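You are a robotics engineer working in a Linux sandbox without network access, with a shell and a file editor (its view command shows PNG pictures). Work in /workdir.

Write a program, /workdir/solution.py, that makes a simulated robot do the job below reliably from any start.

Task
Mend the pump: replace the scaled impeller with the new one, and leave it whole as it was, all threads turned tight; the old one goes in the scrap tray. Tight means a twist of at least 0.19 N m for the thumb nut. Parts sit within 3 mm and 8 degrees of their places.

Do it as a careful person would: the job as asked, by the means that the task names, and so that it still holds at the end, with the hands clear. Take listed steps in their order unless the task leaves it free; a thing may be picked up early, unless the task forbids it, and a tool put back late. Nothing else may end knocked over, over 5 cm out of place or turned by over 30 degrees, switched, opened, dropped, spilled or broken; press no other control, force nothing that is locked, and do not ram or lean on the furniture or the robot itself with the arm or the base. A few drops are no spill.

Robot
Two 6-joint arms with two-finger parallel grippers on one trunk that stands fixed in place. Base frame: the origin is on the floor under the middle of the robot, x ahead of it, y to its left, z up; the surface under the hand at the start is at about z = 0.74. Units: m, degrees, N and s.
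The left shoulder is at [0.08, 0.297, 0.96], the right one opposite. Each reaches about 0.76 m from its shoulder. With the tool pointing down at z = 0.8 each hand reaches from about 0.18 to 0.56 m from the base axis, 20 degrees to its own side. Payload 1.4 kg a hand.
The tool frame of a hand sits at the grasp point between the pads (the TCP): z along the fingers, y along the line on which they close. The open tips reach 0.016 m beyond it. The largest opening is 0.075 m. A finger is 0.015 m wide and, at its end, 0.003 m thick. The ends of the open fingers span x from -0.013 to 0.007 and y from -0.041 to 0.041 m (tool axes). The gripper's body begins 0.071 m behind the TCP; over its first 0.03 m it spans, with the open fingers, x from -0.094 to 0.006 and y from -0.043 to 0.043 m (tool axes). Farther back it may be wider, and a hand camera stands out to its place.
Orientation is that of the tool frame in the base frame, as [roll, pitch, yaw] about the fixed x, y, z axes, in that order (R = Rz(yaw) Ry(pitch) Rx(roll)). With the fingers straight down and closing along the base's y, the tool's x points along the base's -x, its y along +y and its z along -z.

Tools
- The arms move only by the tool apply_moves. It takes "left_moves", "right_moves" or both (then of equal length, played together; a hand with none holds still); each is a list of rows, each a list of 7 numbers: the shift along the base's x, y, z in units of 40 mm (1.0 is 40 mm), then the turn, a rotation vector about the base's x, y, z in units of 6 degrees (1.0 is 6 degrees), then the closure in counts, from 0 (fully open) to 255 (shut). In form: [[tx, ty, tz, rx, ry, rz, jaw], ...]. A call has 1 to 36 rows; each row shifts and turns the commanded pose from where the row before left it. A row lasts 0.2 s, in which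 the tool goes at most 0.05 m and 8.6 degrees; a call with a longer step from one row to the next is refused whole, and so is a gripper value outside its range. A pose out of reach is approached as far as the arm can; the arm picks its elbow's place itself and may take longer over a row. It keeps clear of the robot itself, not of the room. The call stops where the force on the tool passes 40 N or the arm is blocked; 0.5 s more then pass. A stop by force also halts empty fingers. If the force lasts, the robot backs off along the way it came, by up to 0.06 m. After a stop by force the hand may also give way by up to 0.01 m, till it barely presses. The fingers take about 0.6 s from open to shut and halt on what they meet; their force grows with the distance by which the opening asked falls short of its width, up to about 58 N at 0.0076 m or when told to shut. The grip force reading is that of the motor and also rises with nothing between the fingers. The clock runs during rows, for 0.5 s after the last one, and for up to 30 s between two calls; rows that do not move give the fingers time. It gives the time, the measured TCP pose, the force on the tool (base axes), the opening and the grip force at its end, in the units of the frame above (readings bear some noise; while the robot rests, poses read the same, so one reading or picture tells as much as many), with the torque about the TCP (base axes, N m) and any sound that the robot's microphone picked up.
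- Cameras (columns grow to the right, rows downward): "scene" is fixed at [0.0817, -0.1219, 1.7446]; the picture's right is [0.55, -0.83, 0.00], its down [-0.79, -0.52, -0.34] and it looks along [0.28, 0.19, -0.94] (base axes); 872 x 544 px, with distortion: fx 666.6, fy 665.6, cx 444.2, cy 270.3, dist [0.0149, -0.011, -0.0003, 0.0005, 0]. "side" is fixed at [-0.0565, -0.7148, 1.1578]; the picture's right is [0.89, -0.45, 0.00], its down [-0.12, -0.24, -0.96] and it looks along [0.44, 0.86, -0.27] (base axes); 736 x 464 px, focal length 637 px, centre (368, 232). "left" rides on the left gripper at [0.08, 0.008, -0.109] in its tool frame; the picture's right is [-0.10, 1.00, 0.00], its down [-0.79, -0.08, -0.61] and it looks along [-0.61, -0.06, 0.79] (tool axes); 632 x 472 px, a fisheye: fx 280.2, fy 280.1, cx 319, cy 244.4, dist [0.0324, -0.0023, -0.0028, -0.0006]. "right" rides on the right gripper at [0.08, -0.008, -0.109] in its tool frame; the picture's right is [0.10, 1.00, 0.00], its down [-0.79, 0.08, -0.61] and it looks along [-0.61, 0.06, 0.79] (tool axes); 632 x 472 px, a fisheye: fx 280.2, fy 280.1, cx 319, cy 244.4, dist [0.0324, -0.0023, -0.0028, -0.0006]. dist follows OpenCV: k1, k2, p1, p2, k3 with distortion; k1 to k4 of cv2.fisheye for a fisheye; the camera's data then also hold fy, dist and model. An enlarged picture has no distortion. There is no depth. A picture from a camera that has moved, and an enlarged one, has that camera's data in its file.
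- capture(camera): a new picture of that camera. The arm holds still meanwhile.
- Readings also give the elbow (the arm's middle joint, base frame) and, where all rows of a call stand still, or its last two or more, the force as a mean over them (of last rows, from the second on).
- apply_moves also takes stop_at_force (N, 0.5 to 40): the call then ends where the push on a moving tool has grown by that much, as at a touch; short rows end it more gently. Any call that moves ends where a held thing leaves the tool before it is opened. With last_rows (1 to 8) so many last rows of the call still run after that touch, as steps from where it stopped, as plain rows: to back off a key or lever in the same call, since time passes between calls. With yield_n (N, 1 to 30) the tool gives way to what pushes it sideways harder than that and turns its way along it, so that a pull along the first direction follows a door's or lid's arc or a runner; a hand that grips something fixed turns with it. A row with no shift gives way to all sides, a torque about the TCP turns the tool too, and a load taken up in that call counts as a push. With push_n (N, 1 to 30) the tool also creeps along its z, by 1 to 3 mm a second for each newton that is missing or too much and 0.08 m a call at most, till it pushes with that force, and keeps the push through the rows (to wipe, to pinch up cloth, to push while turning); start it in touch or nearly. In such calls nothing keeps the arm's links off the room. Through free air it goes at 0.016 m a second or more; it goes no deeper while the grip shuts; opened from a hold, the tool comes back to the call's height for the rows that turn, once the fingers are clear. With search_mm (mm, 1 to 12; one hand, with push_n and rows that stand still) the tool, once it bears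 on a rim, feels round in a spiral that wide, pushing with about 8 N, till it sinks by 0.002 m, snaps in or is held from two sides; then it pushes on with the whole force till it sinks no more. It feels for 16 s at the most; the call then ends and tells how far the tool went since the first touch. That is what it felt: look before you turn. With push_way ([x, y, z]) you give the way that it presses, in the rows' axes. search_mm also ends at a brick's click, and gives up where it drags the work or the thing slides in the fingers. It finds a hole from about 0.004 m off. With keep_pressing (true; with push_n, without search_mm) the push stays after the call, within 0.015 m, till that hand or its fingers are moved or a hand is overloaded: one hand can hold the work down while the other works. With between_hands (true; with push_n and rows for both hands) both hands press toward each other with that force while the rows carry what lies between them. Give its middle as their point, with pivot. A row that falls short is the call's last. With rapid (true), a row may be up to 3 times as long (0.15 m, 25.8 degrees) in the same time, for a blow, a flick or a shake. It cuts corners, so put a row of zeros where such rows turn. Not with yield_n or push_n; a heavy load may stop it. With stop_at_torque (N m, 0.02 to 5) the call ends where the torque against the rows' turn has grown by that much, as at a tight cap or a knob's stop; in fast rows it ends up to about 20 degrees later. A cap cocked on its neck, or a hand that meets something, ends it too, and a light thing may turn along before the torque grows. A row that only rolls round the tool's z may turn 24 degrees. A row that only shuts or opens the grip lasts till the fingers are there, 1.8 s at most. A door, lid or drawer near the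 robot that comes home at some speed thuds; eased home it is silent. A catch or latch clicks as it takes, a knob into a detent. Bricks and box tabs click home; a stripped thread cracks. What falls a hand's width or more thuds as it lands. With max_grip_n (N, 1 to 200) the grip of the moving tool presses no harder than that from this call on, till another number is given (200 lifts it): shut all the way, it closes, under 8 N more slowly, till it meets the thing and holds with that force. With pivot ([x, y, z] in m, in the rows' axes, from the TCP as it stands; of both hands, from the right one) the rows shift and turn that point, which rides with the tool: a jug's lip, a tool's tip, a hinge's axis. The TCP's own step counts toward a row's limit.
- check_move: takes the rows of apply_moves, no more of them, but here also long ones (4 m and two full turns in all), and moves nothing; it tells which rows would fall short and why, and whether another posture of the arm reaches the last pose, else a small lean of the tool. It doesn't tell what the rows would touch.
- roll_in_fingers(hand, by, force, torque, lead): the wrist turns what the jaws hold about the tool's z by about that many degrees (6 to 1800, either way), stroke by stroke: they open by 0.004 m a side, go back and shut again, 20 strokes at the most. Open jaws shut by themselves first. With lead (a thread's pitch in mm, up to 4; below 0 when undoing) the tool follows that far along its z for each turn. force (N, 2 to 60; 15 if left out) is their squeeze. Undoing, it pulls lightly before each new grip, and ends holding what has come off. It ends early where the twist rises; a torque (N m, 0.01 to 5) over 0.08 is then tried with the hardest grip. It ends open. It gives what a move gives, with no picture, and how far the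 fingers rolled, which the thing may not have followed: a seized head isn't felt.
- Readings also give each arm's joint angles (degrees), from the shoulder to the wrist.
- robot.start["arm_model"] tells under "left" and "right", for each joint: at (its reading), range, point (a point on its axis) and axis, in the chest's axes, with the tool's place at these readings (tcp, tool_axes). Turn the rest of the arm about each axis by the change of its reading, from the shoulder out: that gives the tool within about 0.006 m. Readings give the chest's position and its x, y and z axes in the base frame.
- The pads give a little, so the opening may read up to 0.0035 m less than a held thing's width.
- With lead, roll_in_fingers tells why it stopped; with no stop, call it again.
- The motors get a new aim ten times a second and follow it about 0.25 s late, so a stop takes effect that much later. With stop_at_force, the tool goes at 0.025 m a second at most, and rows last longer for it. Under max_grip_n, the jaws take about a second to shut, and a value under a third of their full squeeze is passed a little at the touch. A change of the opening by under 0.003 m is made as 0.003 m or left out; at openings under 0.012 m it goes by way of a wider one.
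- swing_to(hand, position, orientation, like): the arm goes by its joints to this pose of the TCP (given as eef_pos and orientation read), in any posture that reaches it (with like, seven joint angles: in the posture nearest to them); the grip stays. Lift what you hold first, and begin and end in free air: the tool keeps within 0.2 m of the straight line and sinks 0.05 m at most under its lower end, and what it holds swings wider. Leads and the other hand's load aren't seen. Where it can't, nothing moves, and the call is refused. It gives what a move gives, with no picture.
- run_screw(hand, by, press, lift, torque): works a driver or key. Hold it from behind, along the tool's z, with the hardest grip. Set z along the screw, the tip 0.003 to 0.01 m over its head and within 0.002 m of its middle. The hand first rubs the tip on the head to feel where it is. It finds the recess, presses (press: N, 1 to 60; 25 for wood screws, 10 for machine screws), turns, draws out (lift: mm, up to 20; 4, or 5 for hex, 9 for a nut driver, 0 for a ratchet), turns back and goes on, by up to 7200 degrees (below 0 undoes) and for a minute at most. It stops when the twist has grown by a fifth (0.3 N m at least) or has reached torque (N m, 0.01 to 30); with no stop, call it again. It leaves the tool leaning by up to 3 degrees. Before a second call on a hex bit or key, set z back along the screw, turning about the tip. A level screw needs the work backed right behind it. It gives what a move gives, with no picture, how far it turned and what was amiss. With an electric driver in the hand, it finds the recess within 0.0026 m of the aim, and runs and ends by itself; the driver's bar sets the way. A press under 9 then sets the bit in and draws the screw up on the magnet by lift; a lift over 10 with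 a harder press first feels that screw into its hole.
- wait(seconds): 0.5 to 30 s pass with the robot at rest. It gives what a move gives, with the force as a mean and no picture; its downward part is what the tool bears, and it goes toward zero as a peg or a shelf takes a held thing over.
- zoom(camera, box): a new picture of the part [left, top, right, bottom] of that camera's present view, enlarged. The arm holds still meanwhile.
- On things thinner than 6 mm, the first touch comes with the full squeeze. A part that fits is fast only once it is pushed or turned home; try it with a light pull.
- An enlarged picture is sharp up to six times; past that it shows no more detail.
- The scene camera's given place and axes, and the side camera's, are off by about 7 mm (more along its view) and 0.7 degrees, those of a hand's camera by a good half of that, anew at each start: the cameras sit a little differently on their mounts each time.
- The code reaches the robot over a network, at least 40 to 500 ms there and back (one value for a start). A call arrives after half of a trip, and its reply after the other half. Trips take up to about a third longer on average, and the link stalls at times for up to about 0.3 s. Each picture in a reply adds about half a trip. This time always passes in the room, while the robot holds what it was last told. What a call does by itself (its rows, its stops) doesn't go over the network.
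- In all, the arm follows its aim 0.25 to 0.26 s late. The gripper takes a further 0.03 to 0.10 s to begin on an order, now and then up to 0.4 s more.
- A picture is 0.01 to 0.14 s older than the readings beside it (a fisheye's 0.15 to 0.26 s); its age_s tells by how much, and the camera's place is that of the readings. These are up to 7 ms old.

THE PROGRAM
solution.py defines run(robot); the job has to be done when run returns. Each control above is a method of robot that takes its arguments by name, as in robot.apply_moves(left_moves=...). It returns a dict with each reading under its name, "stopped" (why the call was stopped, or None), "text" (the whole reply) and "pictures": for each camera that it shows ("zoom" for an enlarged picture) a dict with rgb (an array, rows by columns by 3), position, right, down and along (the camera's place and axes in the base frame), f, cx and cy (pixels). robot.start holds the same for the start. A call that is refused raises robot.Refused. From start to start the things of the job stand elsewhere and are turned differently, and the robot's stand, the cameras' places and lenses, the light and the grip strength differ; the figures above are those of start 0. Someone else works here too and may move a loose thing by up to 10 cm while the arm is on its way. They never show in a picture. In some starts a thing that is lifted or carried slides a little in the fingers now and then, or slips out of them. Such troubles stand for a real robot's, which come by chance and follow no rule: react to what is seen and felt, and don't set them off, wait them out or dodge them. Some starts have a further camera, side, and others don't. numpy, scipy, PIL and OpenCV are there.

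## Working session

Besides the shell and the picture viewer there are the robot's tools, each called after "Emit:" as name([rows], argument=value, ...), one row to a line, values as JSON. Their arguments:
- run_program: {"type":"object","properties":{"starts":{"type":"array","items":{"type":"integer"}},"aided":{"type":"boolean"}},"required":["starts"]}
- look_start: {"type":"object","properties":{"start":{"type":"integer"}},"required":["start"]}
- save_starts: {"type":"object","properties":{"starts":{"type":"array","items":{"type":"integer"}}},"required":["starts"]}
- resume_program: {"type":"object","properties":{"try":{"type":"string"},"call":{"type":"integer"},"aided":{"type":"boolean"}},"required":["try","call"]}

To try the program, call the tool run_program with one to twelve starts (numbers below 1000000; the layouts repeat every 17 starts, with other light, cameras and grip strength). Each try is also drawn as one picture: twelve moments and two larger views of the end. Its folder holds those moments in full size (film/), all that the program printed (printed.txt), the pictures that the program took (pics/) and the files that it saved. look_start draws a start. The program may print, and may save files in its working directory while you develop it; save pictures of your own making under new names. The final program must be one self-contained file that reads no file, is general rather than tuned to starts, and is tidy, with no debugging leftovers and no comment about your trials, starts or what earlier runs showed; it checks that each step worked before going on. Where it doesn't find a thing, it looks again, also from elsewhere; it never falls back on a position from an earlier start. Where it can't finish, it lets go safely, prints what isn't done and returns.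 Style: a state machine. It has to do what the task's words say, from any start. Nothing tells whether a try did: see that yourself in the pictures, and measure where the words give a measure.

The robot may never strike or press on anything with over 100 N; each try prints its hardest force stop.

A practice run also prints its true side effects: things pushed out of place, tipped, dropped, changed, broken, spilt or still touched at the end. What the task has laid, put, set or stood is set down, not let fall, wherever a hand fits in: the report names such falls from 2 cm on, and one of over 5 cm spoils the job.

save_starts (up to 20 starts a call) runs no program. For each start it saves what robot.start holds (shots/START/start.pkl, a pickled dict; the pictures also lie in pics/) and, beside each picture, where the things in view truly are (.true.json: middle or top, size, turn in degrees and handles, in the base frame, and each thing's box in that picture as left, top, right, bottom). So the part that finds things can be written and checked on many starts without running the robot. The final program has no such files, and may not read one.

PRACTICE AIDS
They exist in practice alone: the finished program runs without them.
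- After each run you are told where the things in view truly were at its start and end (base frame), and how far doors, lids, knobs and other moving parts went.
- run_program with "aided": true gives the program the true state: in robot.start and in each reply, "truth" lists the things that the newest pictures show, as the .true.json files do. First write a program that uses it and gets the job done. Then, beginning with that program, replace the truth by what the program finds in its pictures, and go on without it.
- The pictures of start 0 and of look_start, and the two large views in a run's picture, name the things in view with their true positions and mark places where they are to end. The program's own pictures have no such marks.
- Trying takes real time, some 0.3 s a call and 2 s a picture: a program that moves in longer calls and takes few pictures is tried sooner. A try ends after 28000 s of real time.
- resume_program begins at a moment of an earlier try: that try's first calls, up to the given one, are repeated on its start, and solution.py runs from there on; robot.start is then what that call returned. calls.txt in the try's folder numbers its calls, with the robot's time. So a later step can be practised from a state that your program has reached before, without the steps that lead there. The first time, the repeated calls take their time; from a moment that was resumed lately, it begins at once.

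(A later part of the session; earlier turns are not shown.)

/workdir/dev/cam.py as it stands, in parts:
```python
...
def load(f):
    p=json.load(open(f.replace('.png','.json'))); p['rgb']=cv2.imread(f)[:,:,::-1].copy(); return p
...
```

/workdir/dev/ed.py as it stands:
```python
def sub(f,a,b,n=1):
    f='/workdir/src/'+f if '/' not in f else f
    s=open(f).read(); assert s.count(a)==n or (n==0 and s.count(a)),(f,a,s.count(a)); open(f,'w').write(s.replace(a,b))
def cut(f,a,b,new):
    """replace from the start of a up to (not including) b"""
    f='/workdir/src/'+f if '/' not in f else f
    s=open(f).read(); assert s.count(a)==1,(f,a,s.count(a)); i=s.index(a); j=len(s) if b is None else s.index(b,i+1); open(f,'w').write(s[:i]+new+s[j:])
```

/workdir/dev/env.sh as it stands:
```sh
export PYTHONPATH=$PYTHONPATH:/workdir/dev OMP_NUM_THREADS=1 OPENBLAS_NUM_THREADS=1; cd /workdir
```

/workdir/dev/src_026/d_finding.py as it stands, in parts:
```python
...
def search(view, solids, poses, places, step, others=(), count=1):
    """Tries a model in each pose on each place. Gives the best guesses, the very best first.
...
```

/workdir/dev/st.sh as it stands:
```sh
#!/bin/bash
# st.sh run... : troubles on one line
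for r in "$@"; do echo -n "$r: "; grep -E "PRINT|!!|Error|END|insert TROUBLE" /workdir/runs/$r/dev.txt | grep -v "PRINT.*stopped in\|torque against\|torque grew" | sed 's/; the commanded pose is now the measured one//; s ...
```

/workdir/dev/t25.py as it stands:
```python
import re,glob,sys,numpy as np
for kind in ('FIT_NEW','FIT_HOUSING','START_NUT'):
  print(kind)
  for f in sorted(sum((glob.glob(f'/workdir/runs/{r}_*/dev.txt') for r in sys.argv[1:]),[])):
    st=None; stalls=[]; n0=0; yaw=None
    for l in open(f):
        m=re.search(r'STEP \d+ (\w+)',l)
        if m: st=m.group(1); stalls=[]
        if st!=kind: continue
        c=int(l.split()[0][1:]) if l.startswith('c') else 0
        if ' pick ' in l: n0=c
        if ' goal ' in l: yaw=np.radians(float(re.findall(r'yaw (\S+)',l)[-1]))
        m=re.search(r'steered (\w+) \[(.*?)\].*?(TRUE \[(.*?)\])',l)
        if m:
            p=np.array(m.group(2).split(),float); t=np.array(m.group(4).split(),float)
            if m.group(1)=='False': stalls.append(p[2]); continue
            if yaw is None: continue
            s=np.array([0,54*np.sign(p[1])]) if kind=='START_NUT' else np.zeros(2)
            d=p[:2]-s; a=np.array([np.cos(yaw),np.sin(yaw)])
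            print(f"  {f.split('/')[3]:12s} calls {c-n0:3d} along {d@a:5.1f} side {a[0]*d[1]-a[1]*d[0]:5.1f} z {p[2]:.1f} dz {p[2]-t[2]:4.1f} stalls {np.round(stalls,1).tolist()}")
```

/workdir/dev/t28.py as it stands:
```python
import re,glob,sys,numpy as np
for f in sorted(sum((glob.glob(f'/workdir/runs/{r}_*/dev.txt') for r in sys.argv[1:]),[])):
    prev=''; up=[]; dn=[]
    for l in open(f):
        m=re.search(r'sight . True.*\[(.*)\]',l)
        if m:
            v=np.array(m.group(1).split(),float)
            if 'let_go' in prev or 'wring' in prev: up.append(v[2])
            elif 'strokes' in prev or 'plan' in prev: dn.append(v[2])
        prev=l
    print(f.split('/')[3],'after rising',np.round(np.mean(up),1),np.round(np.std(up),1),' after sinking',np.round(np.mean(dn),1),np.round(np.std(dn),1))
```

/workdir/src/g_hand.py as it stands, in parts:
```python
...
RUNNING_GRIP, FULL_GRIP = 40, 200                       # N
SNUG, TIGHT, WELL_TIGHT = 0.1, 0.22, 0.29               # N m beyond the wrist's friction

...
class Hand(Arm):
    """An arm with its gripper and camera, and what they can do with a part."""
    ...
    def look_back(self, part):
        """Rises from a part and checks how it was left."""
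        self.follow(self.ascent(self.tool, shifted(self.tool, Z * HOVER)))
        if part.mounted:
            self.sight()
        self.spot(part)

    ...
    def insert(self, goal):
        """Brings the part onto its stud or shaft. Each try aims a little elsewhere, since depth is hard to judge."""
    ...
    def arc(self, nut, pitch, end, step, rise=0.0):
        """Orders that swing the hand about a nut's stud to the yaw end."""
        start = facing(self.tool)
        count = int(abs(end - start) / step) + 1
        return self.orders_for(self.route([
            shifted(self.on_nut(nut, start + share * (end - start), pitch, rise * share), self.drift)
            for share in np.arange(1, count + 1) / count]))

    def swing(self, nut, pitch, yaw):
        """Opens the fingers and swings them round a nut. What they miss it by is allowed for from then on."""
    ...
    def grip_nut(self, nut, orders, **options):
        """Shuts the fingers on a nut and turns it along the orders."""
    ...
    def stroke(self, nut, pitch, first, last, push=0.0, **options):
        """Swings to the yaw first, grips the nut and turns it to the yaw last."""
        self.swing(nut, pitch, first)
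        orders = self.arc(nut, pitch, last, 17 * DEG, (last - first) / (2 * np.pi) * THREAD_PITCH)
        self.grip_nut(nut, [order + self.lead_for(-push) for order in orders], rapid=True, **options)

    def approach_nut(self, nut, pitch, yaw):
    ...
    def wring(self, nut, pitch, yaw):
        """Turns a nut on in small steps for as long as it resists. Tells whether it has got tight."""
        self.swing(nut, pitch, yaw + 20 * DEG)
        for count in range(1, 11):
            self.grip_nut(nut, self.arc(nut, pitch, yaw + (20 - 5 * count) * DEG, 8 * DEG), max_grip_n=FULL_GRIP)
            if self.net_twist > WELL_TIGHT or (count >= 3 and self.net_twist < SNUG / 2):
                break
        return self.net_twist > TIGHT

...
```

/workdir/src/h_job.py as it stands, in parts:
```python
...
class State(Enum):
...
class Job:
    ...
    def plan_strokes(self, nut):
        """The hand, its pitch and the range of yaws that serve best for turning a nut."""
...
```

```bash
cd /workdir; . dev/env.sh; cat > dev/t29.py <<'E'
"""twist reading against true nut angle (relative to where the nut was set on the stud)"""
import pickle,re,sys,glob,numpy as np
def wrap(a): return (a+180)%360-180
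rows=[]
for d in sorted(sum((glob.glob(f'/workdir/runs/{r}_*') for r in sys.argv[1:]),[])):
    L={c:(n,k,r) for c,n,k,r in pickle.load(open(d+'/calls.pkl','rb'))}
    py=None
    for c in sorted(L):
        o=[x for x in L[c][2].get('truth',[]) if x['name']=='scaled impeller']
        if o: py=o[0]['centre'][1]; break
    def yaw(c,side):
        for x in L[c][2].get('truth',[]):
            if x['name']=='thumb nut' and abs(x['centre'][1]-py-side*.054)<.005 and abs(x['centre'][0]-.46)<.005: return x['yaw']
    placed={}; st=None; out=[]; cur=[]
    for l in open(d+'/dev.txt'):
        if not l.startswith('c'): continue
        c=int(l.split()[0][1:]); m=re.search(r'STEP \d+ (\w+)',l)
        if m:
            st=m.group(1)
            if cur: out.append(cur); cur=[]
        m=re.search(r'spot thumb nut .*?\[ *(\S+) +(\S+) +(\S+) *\]',l)
        if m and st=='START_NUT' and float(m.group(3))>110: s=np.sign(float(m.group(2))); placed[s]=yaw(c,s)
        m=re.search(r'wring .*tz (\S+) net (\S+).*tip \[ *(\S+) +(\S+)',l)
        if m:
            s=np.sign(float(m.group(4))); y=yaw(c,s)
            if y is not None and placed.get(s) is not None:
                if not cur: y0=yaw(c-1,s); cur=[f"{'+' if s>0 else '-'} ({wrap(placed[s]-y0):.0f})" if y0 is not None else '?']
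                cur.append(f"{wrap(placed[s]-y):.0f}:{m.group(2)}")
    print(d.split('/')[-1][4:],' | '.join(' '.join(x) for x in out))
E
python dev/t29.py 036 030
```

```text
start12 + (-9) -5:0.20 -1:0.31 | - (-2) 2:0.24 7:0.24 11:0.33 | + (-1) 3:0.27 8:0.25 12:0.35
start24 + (-4) -1:0.24 3:0.33 | - (3) 7:0.18 11:0.26 15:0.37 | + (3) 7:0.26 10:0.36
start26 + (-3) -2:0.21 -2:0.19 -2:0.17 1:0.38 | - (4) 8:0.25 12:0.32 | + (1) 5:0.24 9:0.32
start27 + (-11) -7:0.15 -3:0.26 2:0.36 | - (2) 6:0.17 10:0.25 14:0.37 | + (2) 5:0.22 9:0.34
start28 + (-5) -2:0.25 2:0.41 | - (11) 14:0.35 | + (2) 6:0.25 11:0.41
start29 + (-6) -3:0.28 1:0.47 | - (-1) 4:0.21 8:0.25 13:0.30 | + (1) 5:0.30
start30 + (-6) -2:0.23 2:0.43 | - (0) 4:0.22 8:0.26 13:0.43 | + (2) 6:0.25 10:0.35
start31 + (-9) -6:0.21 -2:0.24 1:0.40 | - (0) 3:0.24 8:0.24 8:0.23 11:0.37 | + (1) 5:0.21 9:0.32
start32 + (-9) -5:0.22 -1:0.23 4:0.41 | - (5) 8:0.29 | + (4) 5:0.16 8:0.39
start33 + (-8) -4:0.27 0:0.33 | - (0) 4:0.11 8:0.26 13:0.35 | + (-4) 0:0.14 4:0.27 8:0.34
start34 + (-6) -2:0.21 2:0.44 | - (-2) 2:0.19 5:0.24 9:0.28 12:0.47 | + (2) 6:0.24 10:0.35
start35 + (-2) 1:0.27 4:0.36 | - (0) 4:0.26 8:0.22 13:0.33 | + (15) 15:0.40
start36 + (3) 5:0.49 | - (2) 6:0.18 10:0.32 | + (5) 9:0.33
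start37 + (-7) -4:0.26 0:0.28 5:0.44 | - (0) 4:0.22 8:0.31 | + (5) 8:0.24 12:0.33
start38 + (-7) -4:0.24 -3:0.19 -2:0.17 0:0.35 | - (2) 6:0.19 10:0.29 | + (1) 5:0.14 9:0.33
start39 + (-5) -2:0.36 | - (-2) 3:0.20 7:0.22 9:0.20 9:0.27 11:0.32 | + (-2) 3:0.22 7:0.27 12:0.39
start40 + (-7) -4:0.21 0:0.29 | - (0) 4:0.16 5:0.21 7:0.26 11:0.29 15:0.40 | + (0) 4:0.18 9:0.23 13:0.35
start41 + (-8) -5:0.22 -1:0.32 | - (-1) 2:0.16 7:0.22 11:0.30 | + (-1) 3:0.24 8:0.33
start42 + (0) 3:0.39 | - (2) 6:0.17 10:0.23 15:0.46 | + (3) 7:0.34
start43 + (-8) -4:0.23 0:0.37 | - (2) 6:0.18 10:0.31 | + (0) 4:0.25 8:0.20 13:0.32
start44 + (-3) 0:0.28 4:0.37 | - (1) 5:0.16 9:0.28 13:0.45 | + (4) 7:0.26 10:0.39
start45 + (-12) -8:0.18 -4:0.25 0:0.37 | - (0) 4:0.23 7:0.25 8:0.20 9:0.27 12:0.35 | + (1) 4:0.23 9:0.38
start46 + (-11) -7:0.18 -4:0.22 -3:0.27 -1:0.22 3:0.39 | - (-2) 3:0.17 7:0.24 11:0.32 | + (3) 4:0.18 6:0.21 9:0.32
start47 + (-4) -1:0.23 3:0.36 | - (-5) 0:0.14 4:0.28 9:0.26 13:0.38 | + (3) 7:0.27 11:0.32
```

```bash
cd /workdir; . dev/env.sh; python dev/t25.py 036 | cut -c1-130; python dev/t28.py 036 | tail -12
```

```text
FIT_NEW
  036_start36  calls  15 along  -0.7 side  -0.1 z 101.9 dz  0.9 stalls []
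  036_start37  calls  22 along   0.1 side  -0.0 z 101.3 dz  0.3 stalls []
  036_start38  calls  23 along   0.7 side  -0.1 z 101.8 dz  0.8 stalls []
  036_start39  calls  35 along  -0.9 side  -0.2 z 102.2 dz  1.2 stalls []
  036_start40  calls  37 along  -0.6 side  -0.1 z 101.7 dz -0.3 stalls []
  036_start41  calls  25 along   0.1 side  -0.4 z 101.6 dz  0.6 stalls []
  036_start42  calls  19 along   0.0 side   0.0 z 101.9 dz  0.9 stalls []
  036_start43  calls  28 along  -0.4 side  -0.1 z 101.7 dz  0.7 stalls []
  036_start44  calls  22 along  -0.3 side  -0.6 z 101.4 dz  1.4 stalls []
  036_start45  calls  18 along  -0.8 side  -0.1 z 101.8 dz -0.2 stalls []
  036_start46  calls  20 along  -0.0 side   0.1 z 101.3 dz  0.3 stalls []
  036_start47  calls  22 along  -0.6 side   0.0 z 101.7 dz  0.7 stalls []
FIT_HOUSING
  036_start36  calls  35 along  -0.9 side   0.1 z 120.2 dz  1.2 stalls []
  036_start37  calls  33 along  -0.7 side  -0.0 z 122.5 dz  0.5 stalls []
  036_start38  calls  35 along  -0.6 side   0.1 z 122.7 dz  0.7 stalls []
  036_start39  calls  31 along  -0.6 side  -0.1 z 123.1 dz  0.1 stalls []
  036_start40  calls  43 along  -1.0 side  -0.3 z 121.2 dz  1.2 stalls []
  036_start41  calls  28 along  -0.1 side  -0.4 z 124.1 dz  1.1 stalls []
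  036_start42  calls  42 along  -1.0 side   0.3 z 122.6 dz  0.6 stalls []
  036_start43  calls  26 along  -0.9 side   0.3 z 123.5 dz  0.5 stalls []
  036_start44  calls  27 along  -1.2 side  -0.2 z 122.1 dz  1.1 stalls []
  036_start45  calls  38 along  -1.2 side  -0.0 z 119.4 dz  1.4 stalls []
  036_start46  calls  25 along  -1.2 side   0.1 z 122.6 dz  1.6 stalls []
  036_start47  calls  35 along  -1.0 side  -0.2 z 122.4 dz  1.4 stalls []
START_NUT
  036_start36  calls  26 along  -1.3 side  -0.5 z 122.5 dz  0.5 stalls []
  036_start36  calls  28 along  -1.1 side   0.5 z 122.3 dz  0.3 stalls []
  036_start37  calls  31 along   0.6 side   0.5 z 121.3 dz -0.7 stalls []
  036_start37  calls  20 along   0.4 side   0.7 z 123.8 dz -0.2 stalls []
  036_start38  calls  23 along  -1.2 side  -0.5 z 122.4 dz  0.4 stalls []
  036_start38  calls  16 along  -0.6 side   0.4 z 121.8 dz -0.2 stalls []
  036_start39  calls  59 along  -1.4 side   0.0 z 122.4 dz  0.4 stalls []
  036_start39  calls  22 along  -0.8 side   0.1 z 122.4 dz  0.4 stalls []
  036_start40  calls  14 along  -0.1 side  -0.3 z 122.6 dz  0.6 stalls []
  036_start40  calls  19 along  -0.7 side  -0.4 z 122.3 dz  0.3 stalls []
  036_start41  calls  35 along   0.1 side  -0.0 z 123.6 dz -0.4 stalls []
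  036_start41  calls  19 along  -0.6 side   0.6 z 123.8 dz  0.8 stalls []
  036_start42  calls  38 along  -0.8 side  -0.2 z 122.5 dz  0.5 stalls []
  036_start42  calls  47 along  -0.3 side  -0.5 z 123.2 dz  0.2 stalls []
  036_start43  calls  17 along  -0.1 side   0.4 z 122.1 dz  0.1 stalls []
  036_start43  calls  28 along  -0.7 side   0.0 z 122.5 dz  0.5 stalls []
  036_start44  calls  54 along  -0.6 side   0.2 z 122.0 dz  0.0 stalls []
  036_start44  calls  57 along  -1.5 side   0.3 z 122.5 dz  0.5 stalls [127.6]
  036_start45  calls  33 along  -0.3 side   0.2 z 122.2 dz  0.2 stalls []
  036_start45  calls  22 along  -0.7 side   0.2 z 122.0 dz  0.0 stalls []
  036_start46  calls  31 along  -0.2 side  -0.6 z 122.0 dz  0.0 stalls []
  036_start46  calls  19 along  -1.1 side  -0.4 z 122.2 dz  0.2 stalls []
  036_start47  calls  39 along  -0.6 side  -0.3 z 124.4 dz  0.4 stalls []
  036_start47  calls  25 along  -1.0 side   0.4 z 122.1 dz  0.1 stalls []
036_start36 after rising -0.5 0.4  after sinking -0.3 0.6
036_start37 after rising -0.1 0.8  after sinking -0.4 0.7
036_start38 after rising -0.3 0.3  after sinking -0.0 0.7
036_start39 after rising 0.0 1.3  after sinking -0.4 0.5
036_start40 after rising 0.2 0.4  after sinking 0.2 0.5
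036_start41 after rising -0.4 0.6  after sinking -0.3 0.5
036_start42 after rising -0.6 0.9  after sinking -0.4 0.4
036_start43 after rising 0.3 0.8  after sinking -0.1 0.3
036_start44 after rising -1.1 0.4  after sinking 0.5 1.3
036_start45 after rising -0.3 0.7  after sinking 0.0 1.0
036_start46 after rising -0.0 1.1  after sinking -0.6 1.0
036_start47 after rising -0.1 0.3  after sinking 0.1 0.5
```

```bash
cd /workdir; . dev/env.sh; ls runs/036_start36/ck; cat dev/lib.py | head -40
cat > dev/x_curve.py <<'E'
import trace_job, lib
from lib import *
from trace_job import log, LAST
def true_yaw(nut):
    L=[x for x in LAST['truth'] if x['name']=='thumb nut']
    return min(L,key=lambda x:abs(x['centre'][1]+0.005-nut.seat[1,3]))['yaw']
def creep(h,nut,pitch,yaw,steps):
    out=[]
    for d in steps:
        yaw+=d*DEG
        try: h.grip_nut(nut,h.arc(nut,pitch,yaw,8*DEG),max_grip_n=FULL_GRIP)
        except Trouble as t: out.append(str(t)); break
        out.append(f"{true_yaw(nut):.0f}:{h.twist:.2f}")
        if h.reply.get('heard'): out.append(str(h.reply['heard']))
    PR(' '.join(out)); return yaw
def as_found(h,nut,pitch,low,high):
    mid=(low+high)/2; h.approach_nut(nut,pitch,mid); h.swing(nut,pitch,mid-40*DEG); h.swing(nut,pitch,mid)
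    PR('idle',h.idle_twists)
    y=creep(h,nut,pitch,mid,[-1]*8); y=creep(h,nut,pitch,y,[2]*30); y=creep(h,nut,pitch,y,[-2]*36); raise SystemExit
def refit(h,nut,pitch,low,high):
    mid=(low+high)/2; h.approach_nut(nut,pitch,mid); PR('placed',true_yaw(nut))
    for k in range(12):
        h.stroke(nut,pitch,high,low,3*(k<2),max_grip_n=RUNNING_GRIP)
    PR('idle',np.round(h.idle_twists,2),true_yaw(nut))
    h.swing(nut,pitch,high); y=creep(h,nut,pitch,high,[-75]); h.swing(nut,pitch,mid+40*DEG)
    y=creep(h,nut,pitch,mid+40*DEG,[-2.5]*32); raise SystemExit
PR=print
def run(robot,ck):
    Hand.unscrew=as_found; Hand.screw_down=refit
    try: trace_job.run(robot,ck)
    except SystemExit: pass
E
cat > solution.py <<'E'
import sys,os; sys.path.insert(0,'/workdir/dev'); os.environ['SRC']='/workdir/src'
import x_curve
def run(robot): x_curve.run(robot,'/workdir/runs/036_start36/ck/03_c40.pkl')
E
```

```text
00_c0.pkl
01_c4.pkl
02_c7.pkl
03_c40.pkl
04_c90.pkl
05_c140.pkl
06_c162.pkl
07_c186.pkl
08_c215.pkl
09_c264.pkl
10_c303.pkl
11_c345.pkl
12_c386.pkl
13_c430.pkl
14_c444.pkl
15_c444.pkl
import sys,glob,os,pickle,time
sys.path.insert(0,'/workdir/dev')
for _f in sorted(glob.glob(os.environ.get('SRC','/workdir/src')+'/[a-z]_*.py')): exec(compile(open(_f).read(),_f,'exec'))
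from cam import sheet, load
np.set_printoptions(precision=2,suppress=True,linewidth=200,legacy='1.25')
U=np.array([1e3]*3+[180/np.pi]*3)
def overlay(view,bodies,others=(),sc=1,im=None,col=(0,255,0)):
    im=cv2.resize(view.picture['rgb'],None,fx=sc,fy=sc,interpolation=cv2.INTER_CUBIC) if im is None else im
    for k,(s,F) in enumerate(bodies):
        e=model_edges(view,s,F,[b for j,b in enumerate(bodies) if j!=k]+list(others),3)
        for u,v in e.pixels*sc-.5: cv2.circle(im,(int(u*16),int(v*16)),12,col,-1,cv2.LINE_AA,4)
    return im
def benches(start): return {c:View(p,camera_pose(p)).bench_colour(BENCH_POINTS) for c,p in start['pictures'].items() if c!='side'}
def loadp(path): return pickle.load(open(path,'rb'))
def mm(v): return np.round(np.asarray(v)*1e3,1)
def dg(v): return np.round(np.degrees(v),1)
def shot(name,rgb): cv2.imwrite(name+'.jpg',rgb[:,:,::-1],[1,88])
```

Emit:
resume_program(try="036_start36", call=40, aided=true)

```text
start 36: the program ran to its end; ended at 169 s after 82 calls; force stops 0; side effects: pump nut0 is still touched; picture: runs/037_start36/film.png
truly, at the start (base frame, m): new impeller middle [0.325, -0.17, 0.752], turned 114.0 degrees; pump housing middle [0.446, -0.005, 0.851], turned -90.0 degrees; thumb nut middle [0.46, 0.049, 0.864], turned -90.0 degrees; thumb nut middle [0.46, -0.059, 0.864], turned -90.0 degrees; scaled impeller middle [0.46, -0.005, 0.839], turned -90.0 degrees; pump scrap top [0.46, 0.163, 0.744], turned -92.0 degrees; scrap tray middle [0.46, 0.163, 0.752], turned -92.0 degrees; red plug middle [0.239, -0.324, 0.748], turned 0.0 degrees; blue plug middle [0.327, -0.334, 0.748], turned 0.0 degrees; green plug middle [0.371, -0.349, 0.748], turned 0.0 degrees; white plug middle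 [0.283, -0.369, 0.748], turned 0.0 degrees; yellow plug middle [0.195, -0.354, 0.748], turned 0.0 degrees; bearing ring middle [0.495, 0.3, 0.746], turned 90.0 degrees; strainer basket middle [0.575, 0.292, 0.767], turned -65.0 degrees; short spray arm middle [0.56, 0.377, 0.753], turned -1.0 degrees
truly, at the end (base frame, m): new impeller middle [0.325, -0.17, 0.752], turned 114.0 degrees; pump housing middle [0.446, -0.005, 0.851], turned -90.0 degrees; thumb nut middle [0.46, 0.049, 0.864], turned -99.0 degrees; thumb nut middle [0.46, -0.059, 0.864], turned -90.0 degrees; scaled impeller middle [0.46, -0.005, 0.839], turned -90.0 degrees; pump scrap top [0.46, 0.163, 0.744], turned -92.0 degrees; scrap tray middle [0.46, 0.163, 0.752], turned -92.0 degrees; white plug middle [0.283, -0.369, 0.748], turned 0.0 degrees; yellow plug middle [0.195, -0.354, 0.748], turned 0.0 degrees; bearing ring middle [0.495, 0.3, 0.746], turned 90.0 degrees; red plug middle [0.239, -0.324, 0.748], turned 0.0 degrees; leaflet middle [0.718, -0.078, 0.873], turned -93.0 degrees; strainer basket middle [0.575, 0.292, 0.767], turned -65.0 degrees; blue plug middle [0.327, -0.334, 0.748], turned 0.0 degrees; green plug middle [0.371, -0.349, 0.748], turned 0.0 degrees; filter cylinder middle [0.665, 0.295, 0.774], turned -90.0 degrees
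idle [0.1, 0.12, 0.08]
-90:0.21 -91:0.26 -92:0.28 -92:0.23 -93:0.27 -94:0.30 -95:0.27 -96:0.30
-96:-0.15 -94:-0.26 -93:-0.22 -90:-0.27 -88:-0.20 -86:-0.16 -84:-0.16 -82:-0.18 -80:-0.07 -78:-0.11 -76:-0.14 -74:-0.09 -72:-0.09 -69:-0.14 -67:-0.10 -66:-0.09 -63:-0.12 -61:-0.09 -59:-0.10 -57:-0.11 -55:-0.08 -53:-0.13 -51:-0.09 -49:-0.08 -46:-0.18 -45:-0.08 -43:-0.09 -41:-0.10 -39:-0.08 -36:-0.13
-38:0.05 -39:0.07 -41:0.08 -43:0.11 -45:0.08 -47:0.09 -49:0.06 -51:0.10 -53:0.03 -55:0.10 -57:0.07 -59:0.08 -61:0.07 -63:0.05 -65:0.08 -67:0.07 -68:0.06 -70:0.08 -72:0.14 -74:0.07 -76:0.17 -78:0.15 -80:0.14 -82:0.12 -84:0.12 -86:0.13 -87:0.18 -89:0.20 -91:0.28 -92:0.27 -93:0.24 -94:0.31 -95:0.33 -97:0.35 -98:0.37 -99:0.39
```

```bash
cd /workdir; . dev/env.sh; cat >> dev/x_curve.py <<'E'
def final_check(job):
    for nut in job.world.nuts[::-1]:
        h,pitch,low,high=job.plan_strokes(nut); job.use(h)
        mid=(low+high)/2; h.approach_nut(nut,pitch,mid); h.swing(nut,pitch,mid-40*DEG); h.swing(nut,pitch,mid)
        PR(h.name,'idle',np.round(np.median(h.idle_twists),2),'at',true_yaw(nut),h.reply[h.name+'_grasp_force'])
        y=creep(h,nut,pitch,mid,[-1]*8); PR('grip',h.reply[h.name+'_grasp_force']); y=creep(h,nut,pitch,y,[2.5]*20); y=creep(h,nut,pitch,y,[-2.5]*22)
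        h.swing(nut,pitch,y); h.look_back(nut)
    raise SystemExit
def run2(robot,ck):
    Job.inspect=final_check
    import trace_job as T
    old=T.restore
    def restore(p):
        j=old(p); j.handlers[State.INSPECT]=lambda:final_check(j); return j
    T.restore=restore; T.P.dump=lambda *a:None
    try: trace_job.run(robot,ck)
    except SystemExit: pass
E
sed -i 's/T.restore=restore; T.P.dump=lambda \*a:None/T.restore=restore; T.P=lambda f:type("n",(),{"dump":lambda *a:None})()/' dev/x_curve.py
cat > solution.py <<'E'
import sys,os; sys.path.insert(0,'/workdir/dev'); os.environ['SRC']='/workdir/src'
import x_curve
def run(robot): x_curve.run2(robot,'/workdir/runs/036_start36/ck/14_c444.pkl')
E
python - <<'E'
import pickle,glob,numpy as np
for d in sorted(glob.glob('/workdir/runs/03[06]_*')):
    L=pickle.load(open(d+'/calls.pkl','rb'))
    print(d[-2:],[max(r.get(h+'_grasp_force',0) for c,n,k,r in L if abs(r.get(h+'_width',0)-.0245)<.001) for h in ('left','right')],end=' ')
E
```

```text
12 [57.4, 57.7] 24 [53.4, 53.7] 26 [52.6, 52.5] Traceback (most recent call last):
  File "<stdin>", line 4, in <module>
ValueError: max() iterable argument is empty
```

Emit:
resume_program(try="036_start36", call=444, aided=true)

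```text
start 36: the program ran to its end; ended at 857 s after 32 calls; force stops 0; side effects: none; picture: runs/038_start36/film.png
truly, at the start (base frame, m): new impeller middle [0.325, -0.17, 0.752], turned 114.0 degrees; pump housing middle [0.446, -0.005, 0.851], turned -90.0 degrees; thumb nut middle [0.46, 0.049, 0.864], turned -90.0 degrees; thumb nut middle [0.46, -0.059, 0.864], turned -90.0 degrees; scaled impeller middle [0.46, -0.005, 0.839], turned -90.0 degrees; pump scrap top [0.46, 0.163, 0.744], turned -92.0 degrees; scrap tray middle [0.46, 0.163, 0.752], turned -92.0 degrees; red plug middle [0.239, -0.324, 0.748], turned 0.0 degrees; blue plug middle [0.327, -0.334, 0.748], turned 0.0 degrees; green plug middle [0.371, -0.349, 0.748], turned 0.0 degrees; white plug middle [0.283, -0.369, 0.748], turned 0.0 degrees; yellow plug middle [0.195, -0.354, 0.748], turned 0.0 degrees; bearing ring middle [0.495, 0.3, 0.746], turned 90.0 degrees; strainer basket middle [0.575, 0.292, 0.767], turned -65.0 degrees; short spray arm middle [0.56, 0.377, 0.753], turned -1.0 degrees
truly, at the end (base frame, m): new impeller middle [0.377, -0.042, 0.752], turned 170.0 degrees; pump housing middle [0.254, 0.256, 0.765], turned 132.0 degrees; thumb nut middle [0.339, 0.111, 0.748], turned 6.0 degrees; thumb nut middle [0.325, -0.078, 0.748], turned -88.0 degrees; scaled impeller middle [0.46, -0.005, 0.839], turned -90.0 degrees; pump scrap top [0.46, 0.163, 0.744], turned -92.0 degrees; leaflet middle [0.718, -0.078, 0.873], turned -93.0 degrees; scrap tray middle [0.46, 0.163, 0.752], turned -92.0 degrees; blue plug middle [0.327, -0.334, 0.748], turned 0.0 degrees; green plug middle [0.371, -0.349, 0.748], turned 0.0 degrees; red plug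 middle [0.239, -0.324, 0.748], turned 0.0 degrees; white plug middle [0.283, -0.369, 0.748], turned 0.0 degrees; bearing ring middle [0.495, 0.3, 0.746], turned 90.0 degrees; short spray arm middle [0.56, 0.377, 0.753], turned -1.0 degrees; strainer basket middle [0.575, 0.292, 0.767], turned -65.0 degrees
```

View /workdir/runs/038_start36/film.png

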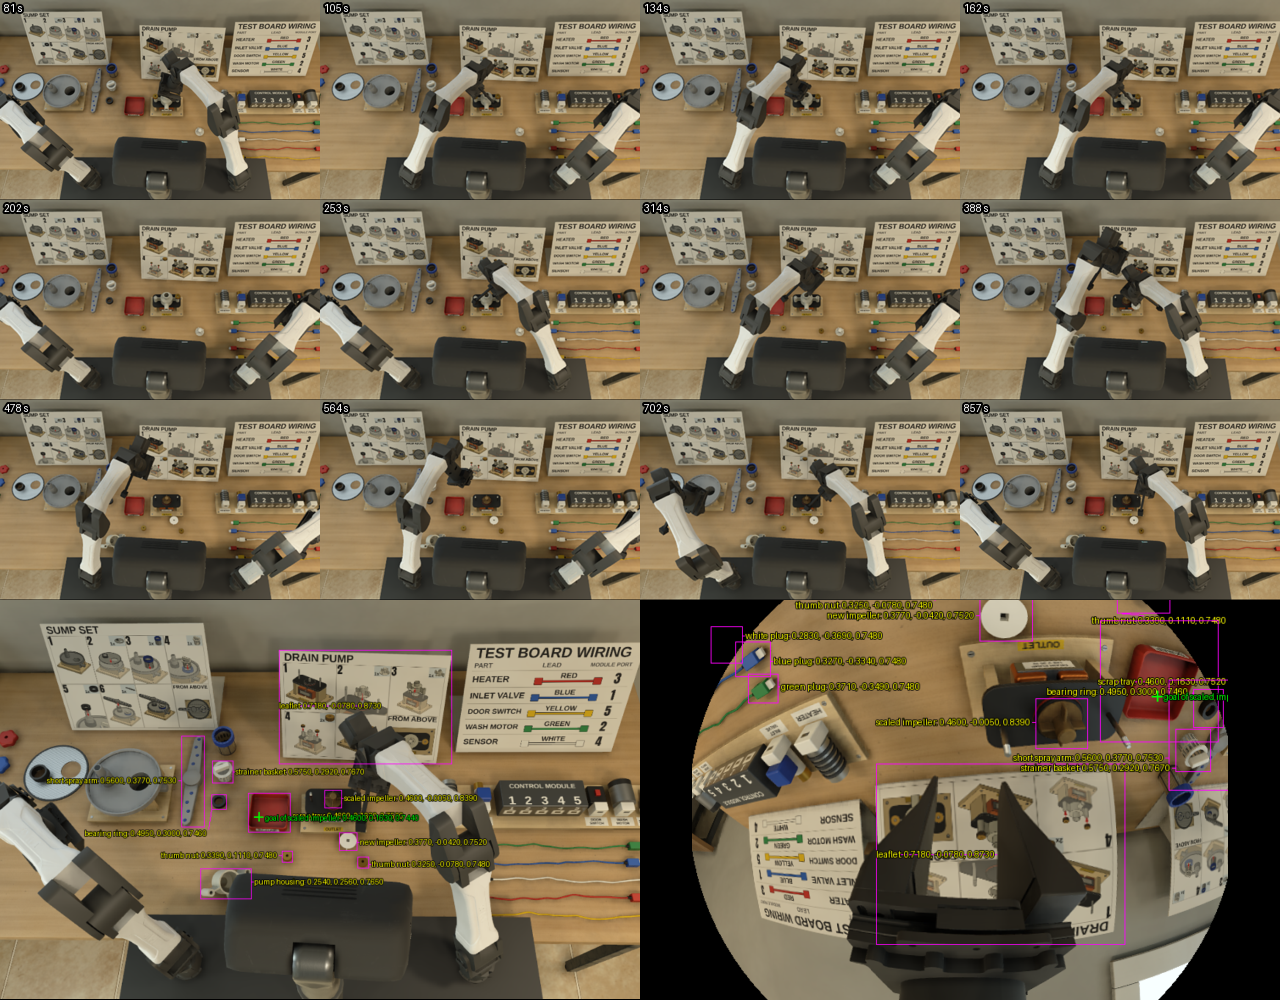

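```bash
cd /workdir; cat runs/038_start36/dev.txt | cut -c1-200 | head -30; cat runs/038_start36/printed.txt; head -5 runs/038_start36/calls.txt | cut -c1-200; wc -l runs/038_start36/calls.txt runs/036_start36/calls.txt; diff <(cut -c1-60 runs/038_start36/calls.txt) <(cut -c1-60 runs/036_start36/calls.txt) | head -20
```

```text
c444 t802 STEP 14 INSPECT cpu 1
c444 t802   strokes right [ 20. -58. 112.] cpu 0.5
c445 t802 PRINT INSPECT: the arm fell short of a pose
c445 t802 STEP 15 RECOVER cpu 1
c446 t804 STEP 16 INSPECT cpu 1
c446 t804   strokes right [ 20. -58. 112.] cpu 0.5
c450 t812   sight r False score 0.46 n 459 [-0.  -0.1 -0.5 -0.   0.   0. ]
c451 t812   sight r False score 0.46 n 459 [-0.  -0.  -0.1 -0.   0.   0. ]
c451 t812 PRINT INSPECT: the right camera does not make out the pump
c451 t812 STEP 17 RECOVER cpu 4
c452 t816 STEP 18 INSPECT cpu 4
c452 t816   strokes right [ 20. -58. 112.] cpu 0.5
c455 t821   sight r False score 0.44 n 443 [-0.1  0.  -0.2  0.1  0.  -0. ]
c456 t821   sight r False score 0.46 n 443 [-0.1 -0.1 -0.1 -0.   0.   0. ]
c456 t821 PRINT INSPECT: the right camera does not make out the pump
c456 t821 STEP 19 RECOVER cpu 8
c457 t825 STEP 20 INSPECT cpu 8
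c457 t825   strokes right [ 20. -58. 112.] cpu 0.5
c460 t830   sight r False score 0.45 n 443 [-0.1  0.1 -0.3  0.   0.1  0.1]
c461 t830   sight r False score 0.44 n 444 [ 0.   0.  -0.1 -0.   0.   0. ]
c461 t830 PRINT INSPECT: the right camera does not make out the pump
c461 t830 STEP 21 RECOVER cpu 11
c462 t834 STEP 22 INSPECT cpu 11
c462 t834   strokes right [ 20. -58. 112.] cpu 0.5
c465 t839   sight r False score 0.43 n 443 [ 0.4 -0.3 -0.4  0.  -0.1  0. ]
c466 t839   sight r False score 0.43 n 443 [-0.  -0.  -0.1 -0.   0.   0. ]
c466 t839 PRINT INSPECT: the right camera does not make out the pump
c466 t839 STEP 23 RECOVER cpu 14
c467 t843 STEP 24 INSPECT cpu 14
c467 t843   strokes right [ 20. -58. 112.] cpu 0.5
1 3.1 s apply_moves
2 6.1 s apply_moves
3 6.2 s capture
4 8.4 s zoom
5 10.8 s capture
  476 runs/038_start36/calls.txt
  448 runs/036_start36/calls.txt
  924 total
142,147c142,147
< 142 311.5 s apply_moves
< 143 312.6 s wait
< 144 312.6 s zoom
< 145 313.6 s zoom
< 146 314.9 s apply_moves
< 147 315.7 s apply_moves
---
> 142 311.4 s apply_moves
> 143 312.5 s wait
> 144 312.5 s zoom
> 145 313.5 s zoom
> 146 314.8 s apply_moves
> 147 315.6 s apply_moves
149,476c149,448
< 149 317.2 s apply_moves
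< 150 318.2 s apply_moves
< 151 319.4 s apply_moves
< 152 320.5 s apply_moves
< 153 323.6 s apply_moves
```

```bash
cd /workdir; . dev/env.sh
python - <<'E'
import pickle,glob,numpy as np
for d in sorted(glob.glob('/workdir/runs/03[06]_*')):
    L=pickle.load(open(d+'/calls.pkl','rb'))
    print(d[-2:],max(r.get('left_grasp_force',0) for c,n,k,r in L),end='; ')
from ed import *
sub('src/g_hand.py','SNUG, TIGHT, WELL_TIGHT = 0.1, 0.22, 0.29 ','SNUG, TIGHT, WELL_TIGHT = 0.1, 0.25, 0.33 ')
sub('src/g_hand.py','''        for count in range(1, 11):
            self.grip_nut(nut, self.arc(nut, pitch, yaw + (20 - 5 * count) * DEG, 8 * DEG), max_grip_n=FULL_GRIP)
            if self.net_twist > WELL_TIGHT or (count >= 3 and self.net_twist < SNUG / 2):''','''        for count in range(1, 13):
            self.grip_nut(nut, self.arc(nut, pitch, yaw + (20 - 4 * count) * DEG, 8 * DEG), max_grip_n=FULL_GRIP)
            if self.net_twist > WELL_TIGHT or (count >= 4 and self.net_twist < SNUG / 2):''')
E
cat >> dev/x_curve.py <<'E'
def run3(robot):
    import trace_job as T
    Job.inspect=final_check; T.P=lambda f:type("n",(),{"dump":lambda *a:None})()
    global true_yaw
    y0=[x for x in robot.start['truth'] if x['name']=='scaled impeller'][0]['centre'][1]
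    def true_yaw(nut):
        L=[x for x in LAST['truth'] if x['name']=='thumb nut']
        return min(L,key=lambda x:abs(x['centre'][1]-y0-nut.seat[1,3]))['yaw']
    try: trace_job.run(robot)
    except SystemExit: pass
E
cat > solution.py <<'E'
import sys,os; sys.path.insert(0,'/workdir/dev'); os.environ['SRC']='/workdir/src'
import x_curve
def run(robot): x_curve.run3(robot)
E
```

```text
12 57.6; 24 53.4; 26 52.6; 27 57.3; 28 55.8; 29 57.9; 30 57.4; 31 57.8; 32 55.9; 33 55.6; 34 58.6; 35 0.3; 36 52.8; 37 50.6; 38 50.7; 39 58.8; 40 57.9; 41 53.9; 42 59.7; 43 52.7; 44 57.2; 45 55.6; 46 57.3; 47 57.7; 
```

Emit:
run_program(starts=[36,29], aided=true)

```text
start 36: the program ran to its end; ended at 1356 s after 992 calls; force stops 0; side effects: none; picture: runs/039_start36/film.png
truly, at the start (base frame, m): new impeller middle [0.325, -0.17, 0.752], turned 114.0 degrees; pump housing middle [0.446, -0.005, 0.851], turned -90.0 degrees; thumb nut middle [0.46, 0.049, 0.864], turned -90.0 degrees; thumb nut middle [0.46, -0.059, 0.864], turned -90.0 degrees; scaled impeller middle [0.46, -0.005, 0.839], turned -90.0 degrees; pump scrap top [0.46, 0.163, 0.744], turned -92.0 degrees; scrap tray middle [0.46, 0.163, 0.752], turned -92.0 degrees; red plug middle [0.239, -0.324, 0.748], turned 0.0 degrees; blue plug middle [0.327, -0.334, 0.748], turned 0.0 degrees; green plug middle [0.371, -0.349, 0.748], turned 0.0 degrees; white plug middle [0.283, -0.369, 0.748], turned 0.0 degrees; yellow plug middle [0.195, -0.354, 0.748], turned 0.0 degrees; bearing ring middle [0.495, 0.3, 0.746], turned 90.0 degrees; strainer basket middle [0.575, 0.292, 0.767], turned -65.0 degrees; short spray arm middle [0.56, 0.377, 0.753], turned -1.0 degrees
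truly, at the end (base frame, m): new impeller middle [0.46, -0.005, 0.839], turned 90.0 degrees; pump housing middle [0.447, -0.005, 0.851], turned -90.0 degrees; thumb nut middle [0.46, 0.049, 0.864], turned 30.0 degrees; thumb nut middle [0.46, -0.059, 0.864], turned -147.0 degrees; scaled impeller middle [0.459, 0.163, 0.756], turned -62.0 degrees; pump scrap top [0.46, 0.163, 0.744], turned -92.0 degrees; scrap tray middle [0.46, 0.163, 0.752], turned -92.0 degrees; white plug middle [0.283, -0.369, 0.748], turned 0.0 degrees; yellow plug middle [0.195, -0.354, 0.748], turned 0.0 degrees; red plug middle [0.239, -0.324, 0.748], turned 0.0 degrees; blue plug middle [0.327, -0.334, 0.748], turned 0.0 degrees; leaflet middle [0.718, -0.078, 0.873], turned -93.0 degrees; green plug middle [0.371, -0.349, 0.748], turned 0.0 degrees; bearing ring middle [0.495, 0.3, 0.746], turned 90.0 degrees; strainer basket middle [0.575, 0.292, 0.767], turned -65.0 degrees; filter cylinder middle [0.665, 0.295, 0.774], turned -90.0 degrees
 -147:0.46
left idle 0.09 at 30.0 0.2
30:0.14 30:0.26 30:0.34 30:0.35 30:0.32 30:0.30 30:0.23 30:0.27
grip 52.4
30:-0.22 32:-0.34 35:-0.28 37:-0.27 40:-0.25 42:-0.26 45:-0.19 48:-0.17 51:-0.11 53:-0.11 56:-0.11 59:-0.10 61:-0.08 63:-0.09 66:-0.08 69:-0.15 71:-0.10 74:-0.17 76:-0.09 79:-0.14
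77:0.03 74:0.08 72:0.10 70:0.08 67:0.11 65:0.12 62:0.09 60:0.08 57:0.15 55:0.16 53:0.10 50:0.15 48:0.10 46:0.20 43:0.21 41:0.22 39:0.30 37:0.29 35:0.36 33:0.51 31:0.39 30:0.44
right idle 0.08 at -147.0 0.0
-147:0.19 -147:0.25 -147:0.30 -147:0.30 -147:0.27 -147:0.21 -148:0.24 -148:0.27
grip 52.4
-148:-0.27 -146:-0.44 -144:-0.35 -141:-0.42 -139:-0.38 -136:-0.28 -133:-0.25 -130:-0.20 -128:-0.19 -125:-0.18 -122:-0.12 -120:-0.10 -117:-0.16 -114:-0.09 -112:-0.06 -109:-0.08 -107:-0.05 -104:-0.12 -101:-0.09 -99:-0.10
-101:0.04 -103:0.04 -106:0.11 -108:0.14 -111:0.11 -114:0.06 -116:0.08 -118:0.13 -121:0.14 -123:0.13 -125:0.16 -127:0.20 -130:0.21 -132:0.22 -134:0.26 -136:0.24 -138:0.34 -139:0.36 -141:0.41 -143:0.41 -145:0.45 -147:0.49
left idle 0.09 at 30.0 0.1
30:0.21 30:0.26 29:0.34 29:0.29 29:0.30 29:0.27 29:0.26 29:0.20
grip 52.1
29:-0.24 31:-0.38 34:-0.37 37:-0.27 39:-0.28 42:-0.20 45:-0.18 47:-0.24 50:-0.13 53:-0.16 55:-0.14 58:-0.10 60:-0.09 63:-0.11 66:-0.14 68:-0.10 71:-0.13 74:-0.16 76:-0.07 79:-0.14
77:0.09 74:0.11 72:0.10 70:0.12 67:0.04 65:0.13 62:0.10 60:0.11 57:0.13 55:0.12 53:0.10 50:0.17 48:0.22 46:0.15 43:0.22 41:0.25 39:0.32 37:0.34 35:0.32 33:0.42 31:0.40 30:0.44
right idle 0.08 at -147.0 0.1
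-147:0.25 -147:0.29 -148:0.32 -148:0.28 -148:0.23 -148:0.20 -148:0.22 -148:0.27
grip 51.9
-148:-0.23 -146:-0.41 -144:-0.37 -141:-0.33 -138:-0.33 -136:-0.27 -133:-0.29 -130:-0.20 -127:-0.18 -125:-0.22 -122:-0.16 -120:-0.11 -117:-0.12 -114:-0.08 -112:-0.09 -109:-0.12 -107:-0.06 -104:-0.09 -102:-0.05 -99:-0.07
-101:0.08 -103:0.10 -106:0.11 -109:0.09 -111:0.08 -114:0.05 -116:0.07 -118:0.17 -121:0.11 -123:0.12 -125:0.23 -127:0.17 -130:0.23 -132:0.20 -134:0.24 -136:0.29 -138:0.31 -140:0.38 -141:0.37 -143:0.45 -145:0.45 -147:0.48
left idle 0.09 at 30.0 0.1
30:0.22 29:0.34 29:0.36 29:0.35 29:0.33 29:0.34 29:0.27 29:0.29
grip 52.0
29:-0.27 31:-0.48 33:-0.35 36:-0.39 39:-0.24 42:-0.21 44:-0.21 47:-0.19 50:-0.18 52:-0.15 55:-0.14 58:-0.10 60:-0.09 63:-0.12 65:-0.11 68:-0.10 71:-0.09 73:-0.08 76:-0.09 79:-0.09
76:0.07 74:0.14 71:0.15 69:0.11 66:0.11 64:0.04 61:0.13 59:0.04 57:0.08 55:0.10 52:0.14 50:0.18 48:0.18 45:0.25 43:0.21 41:0.24 39:0.26 37:0.31 35:0.43 33:0.37 32:0.43 30:0.44

start 29: the program ran to its end; ended at 926 s after 593 calls; force stops 0; side effects: none; picture: runs/039_start29/film.png
truly, at the start (base frame, m): new impeller middle [0.316, -0.184, 0.752], turned -125.0 degrees; pump housing middle [0.446, -0.055, 0.851], turned -90.0 degrees; thumb nut middle [0.46, -0.001, 0.864], turned -90.0 degrees; thumb nut middle [0.46, -0.109, 0.864], turned -90.0 degrees; scaled impeller middle [0.46, -0.055, 0.839], turned -90.0 degrees; pump scrap top [0.484, 0.091, 0.744], turned 101.0 degrees; scrap tray middle [0.484, 0.091, 0.752], turned 101.0 degrees; red plug middle [0.239, -0.374, 0.748], turned 0.0 degrees; blue plug middle [0.327, -0.384, 0.748], turned 0.0 degrees; green plug middle [0.371, -0.399, 0.748], turned 0.0 degrees; white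 plug middle [0.283, -0.419, 0.748], turned 0.0 degrees; yellow plug middle [0.195, -0.404, 0.748], turned 0.0 degrees; bearing ring middle [0.495, 0.25, 0.746], turned 90.0 degrees; strainer basket middle [0.575, 0.242, 0.767], turned -65.0 degrees
truly, at the end (base frame, m): new impeller middle [0.46, -0.055, 0.839], turned -90.0 degrees; pump housing middle [0.447, -0.055, 0.851], turned -89.0 degrees; thumb nut middle [0.46, -0.001, 0.864], turned -92.0 degrees; thumb nut middle [0.46, -0.109, 0.864], turned -143.0 degrees; pump scrap top [0.484, 0.091, 0.744], turned 101.0 degrees; scrap tray middle [0.484, 0.091, 0.752], turned 101.0 degrees; leaflet middle [0.698, -0.02, 0.873], turned -89.0 degrees; white plug middle [0.283, -0.419, 0.748], turned 0.0 degrees; yellow plug middle [0.195, -0.404, 0.748], turned 0.0 degrees; red plug middle [0.239, -0.374, 0.748], turned 0.0 degrees; blue plug middle [0.327, -0.384, 0.748], turned 0.0 degrees; green plug middle [0.371, -0.399, 0.748], turned 0.0 degrees; bearing ring middle [0.495, 0.25, 0.746], turned 90.0 degrees; strainer basket middle [0.575, 0.242, 0.767], turned -65.0 degrees; filter cylinder middle [0.665, 0.245, 0.774], turned -90.0 degrees; short spray arm middle [0.56, 0.327, 0.753], turned -1.0 degrees
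right idle 0.07 at -130.0 0.1
-130:0.25 -130:0.31 -130:0.45 -131:0.49 -132:0.50 -133:0.53 -134:0.52 -135:0.57
grip 57.0
-135:-0.11 -135:-0.38 -134:-0.30 -134:-0.26 -134:-0.41 -134:-0.38 -132:-0.46 -129:-0.38 -127:-0.40 -124:-0.34 -121:-0.32 -119:-0.30 -116:-0.23 -113:-0.21 -110:-0.16 -108:-0.15 -106:-0.10 -102:-0.12 -100:-0.09 -97:-0.09
-100:0.10 -102:0.12 -104:0.11 -106:0.15 -109:0.20 -111:0.15 -113:0.15 -116:0.24 -118:0.24 -120:0.28 -122:0.37 -124:0.29 -126:0.41 -129:0.53 -131:0.46 -133:0.51 -135:0.62 -137:0.59 -139:0.68 -140:0.65 -141:0.72 -143:0.71
left idle 0.09 at -86.0 0.0
-86:0.23 -87:0.37 -87:0.44 -87:0.58 -87:0.51 -88:0.57 -89:0.53 -89:0.54
grip 57.5
-89:-0.03 -89:-0.46 -89:-0.53 -86:-0.40 -84:-0.45 -81:-0.38 -78:-0.33 -76:-0.23 -73:-0.32 -70:-0.27 -67:-0.22 -65:-0.16 -62:-0.17 -60:-0.13 -57:-0.10 -54:-0.09 -52:-0.16 -50:-0.10 -47:-0.13 -44:-0.14
-47:0.10 -49:0.11 -51:0.10 -54:0.10 -56:0.10 -59:0.13 -61:0.21 -63:0.22 -66:0.17 -68:0.21 -70:0.22 -73:0.24 -75:0.28 -77:0.32 -79:0.44 -81:0.34 -84:0.44 -86:0.53 -87:0.50 -89:0.60 -91:0.58 -92:0.61
```

```bash
cd /workdir; . dev/env.sh; python dev/t29.py 039 2>&1 | cut -c1-260; for s in 36 29; do dev/st.sh 039_start$s; done; grep -n "WELL_TIGHT" src/*.py; cat solution.py
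```

```text
start29 + (-8) -5:0.25 -2:0.32 -1:0.36 | - (-3) 1:0.13 4:0.17 8:0.22 11:0.32 15:0.40 | + (-1) 1:0.17 4:0.20 6:0.25 9:0.23 11:0.31 14:0.37
start36 + (2) 3:0.43 | - (10) 12:0.28 16:0.41 | - (16) 17:0.43 | + (3) 5:0.32 9:0.40 | - (17) 17:0.17 17:0.21 17:0.29 17:0.24 17:0.18 17:0.16 17:0.14 18:0.18 17:-0.28 16:-0.52 13:-0.53 11:-0.41 8:-0.44 5:-0.34 2:-0.36 0:-0.25 -3:-0.30 -5:-0.26 -8:-0.21 -11:-0.
039_start36: c456 TIGHTEN_NUT: arm fell short of a pose | c610 INSPECT: arm fell short of a pose | c736 INSPECT: arm fell short of a pose | c862 INSPECT: arm fell short of a pose | 
039_start29: 
src/g_hand.py:8:SNUG, TIGHT, WELL_TIGHT = 0.1, 0.25, 0.33               # N m beyond the wrist's friction
src/g_hand.py:509:            if self.net_twist > WELL_TIGHT or (count >= 4 and self.net_twist < SNUG / 2):
import sys,os; sys.path.insert(0,'/workdir/dev'); os.environ['SRC']='/workdir/src'
import x_curve
def run(robot): x_curve.run3(robot)
```

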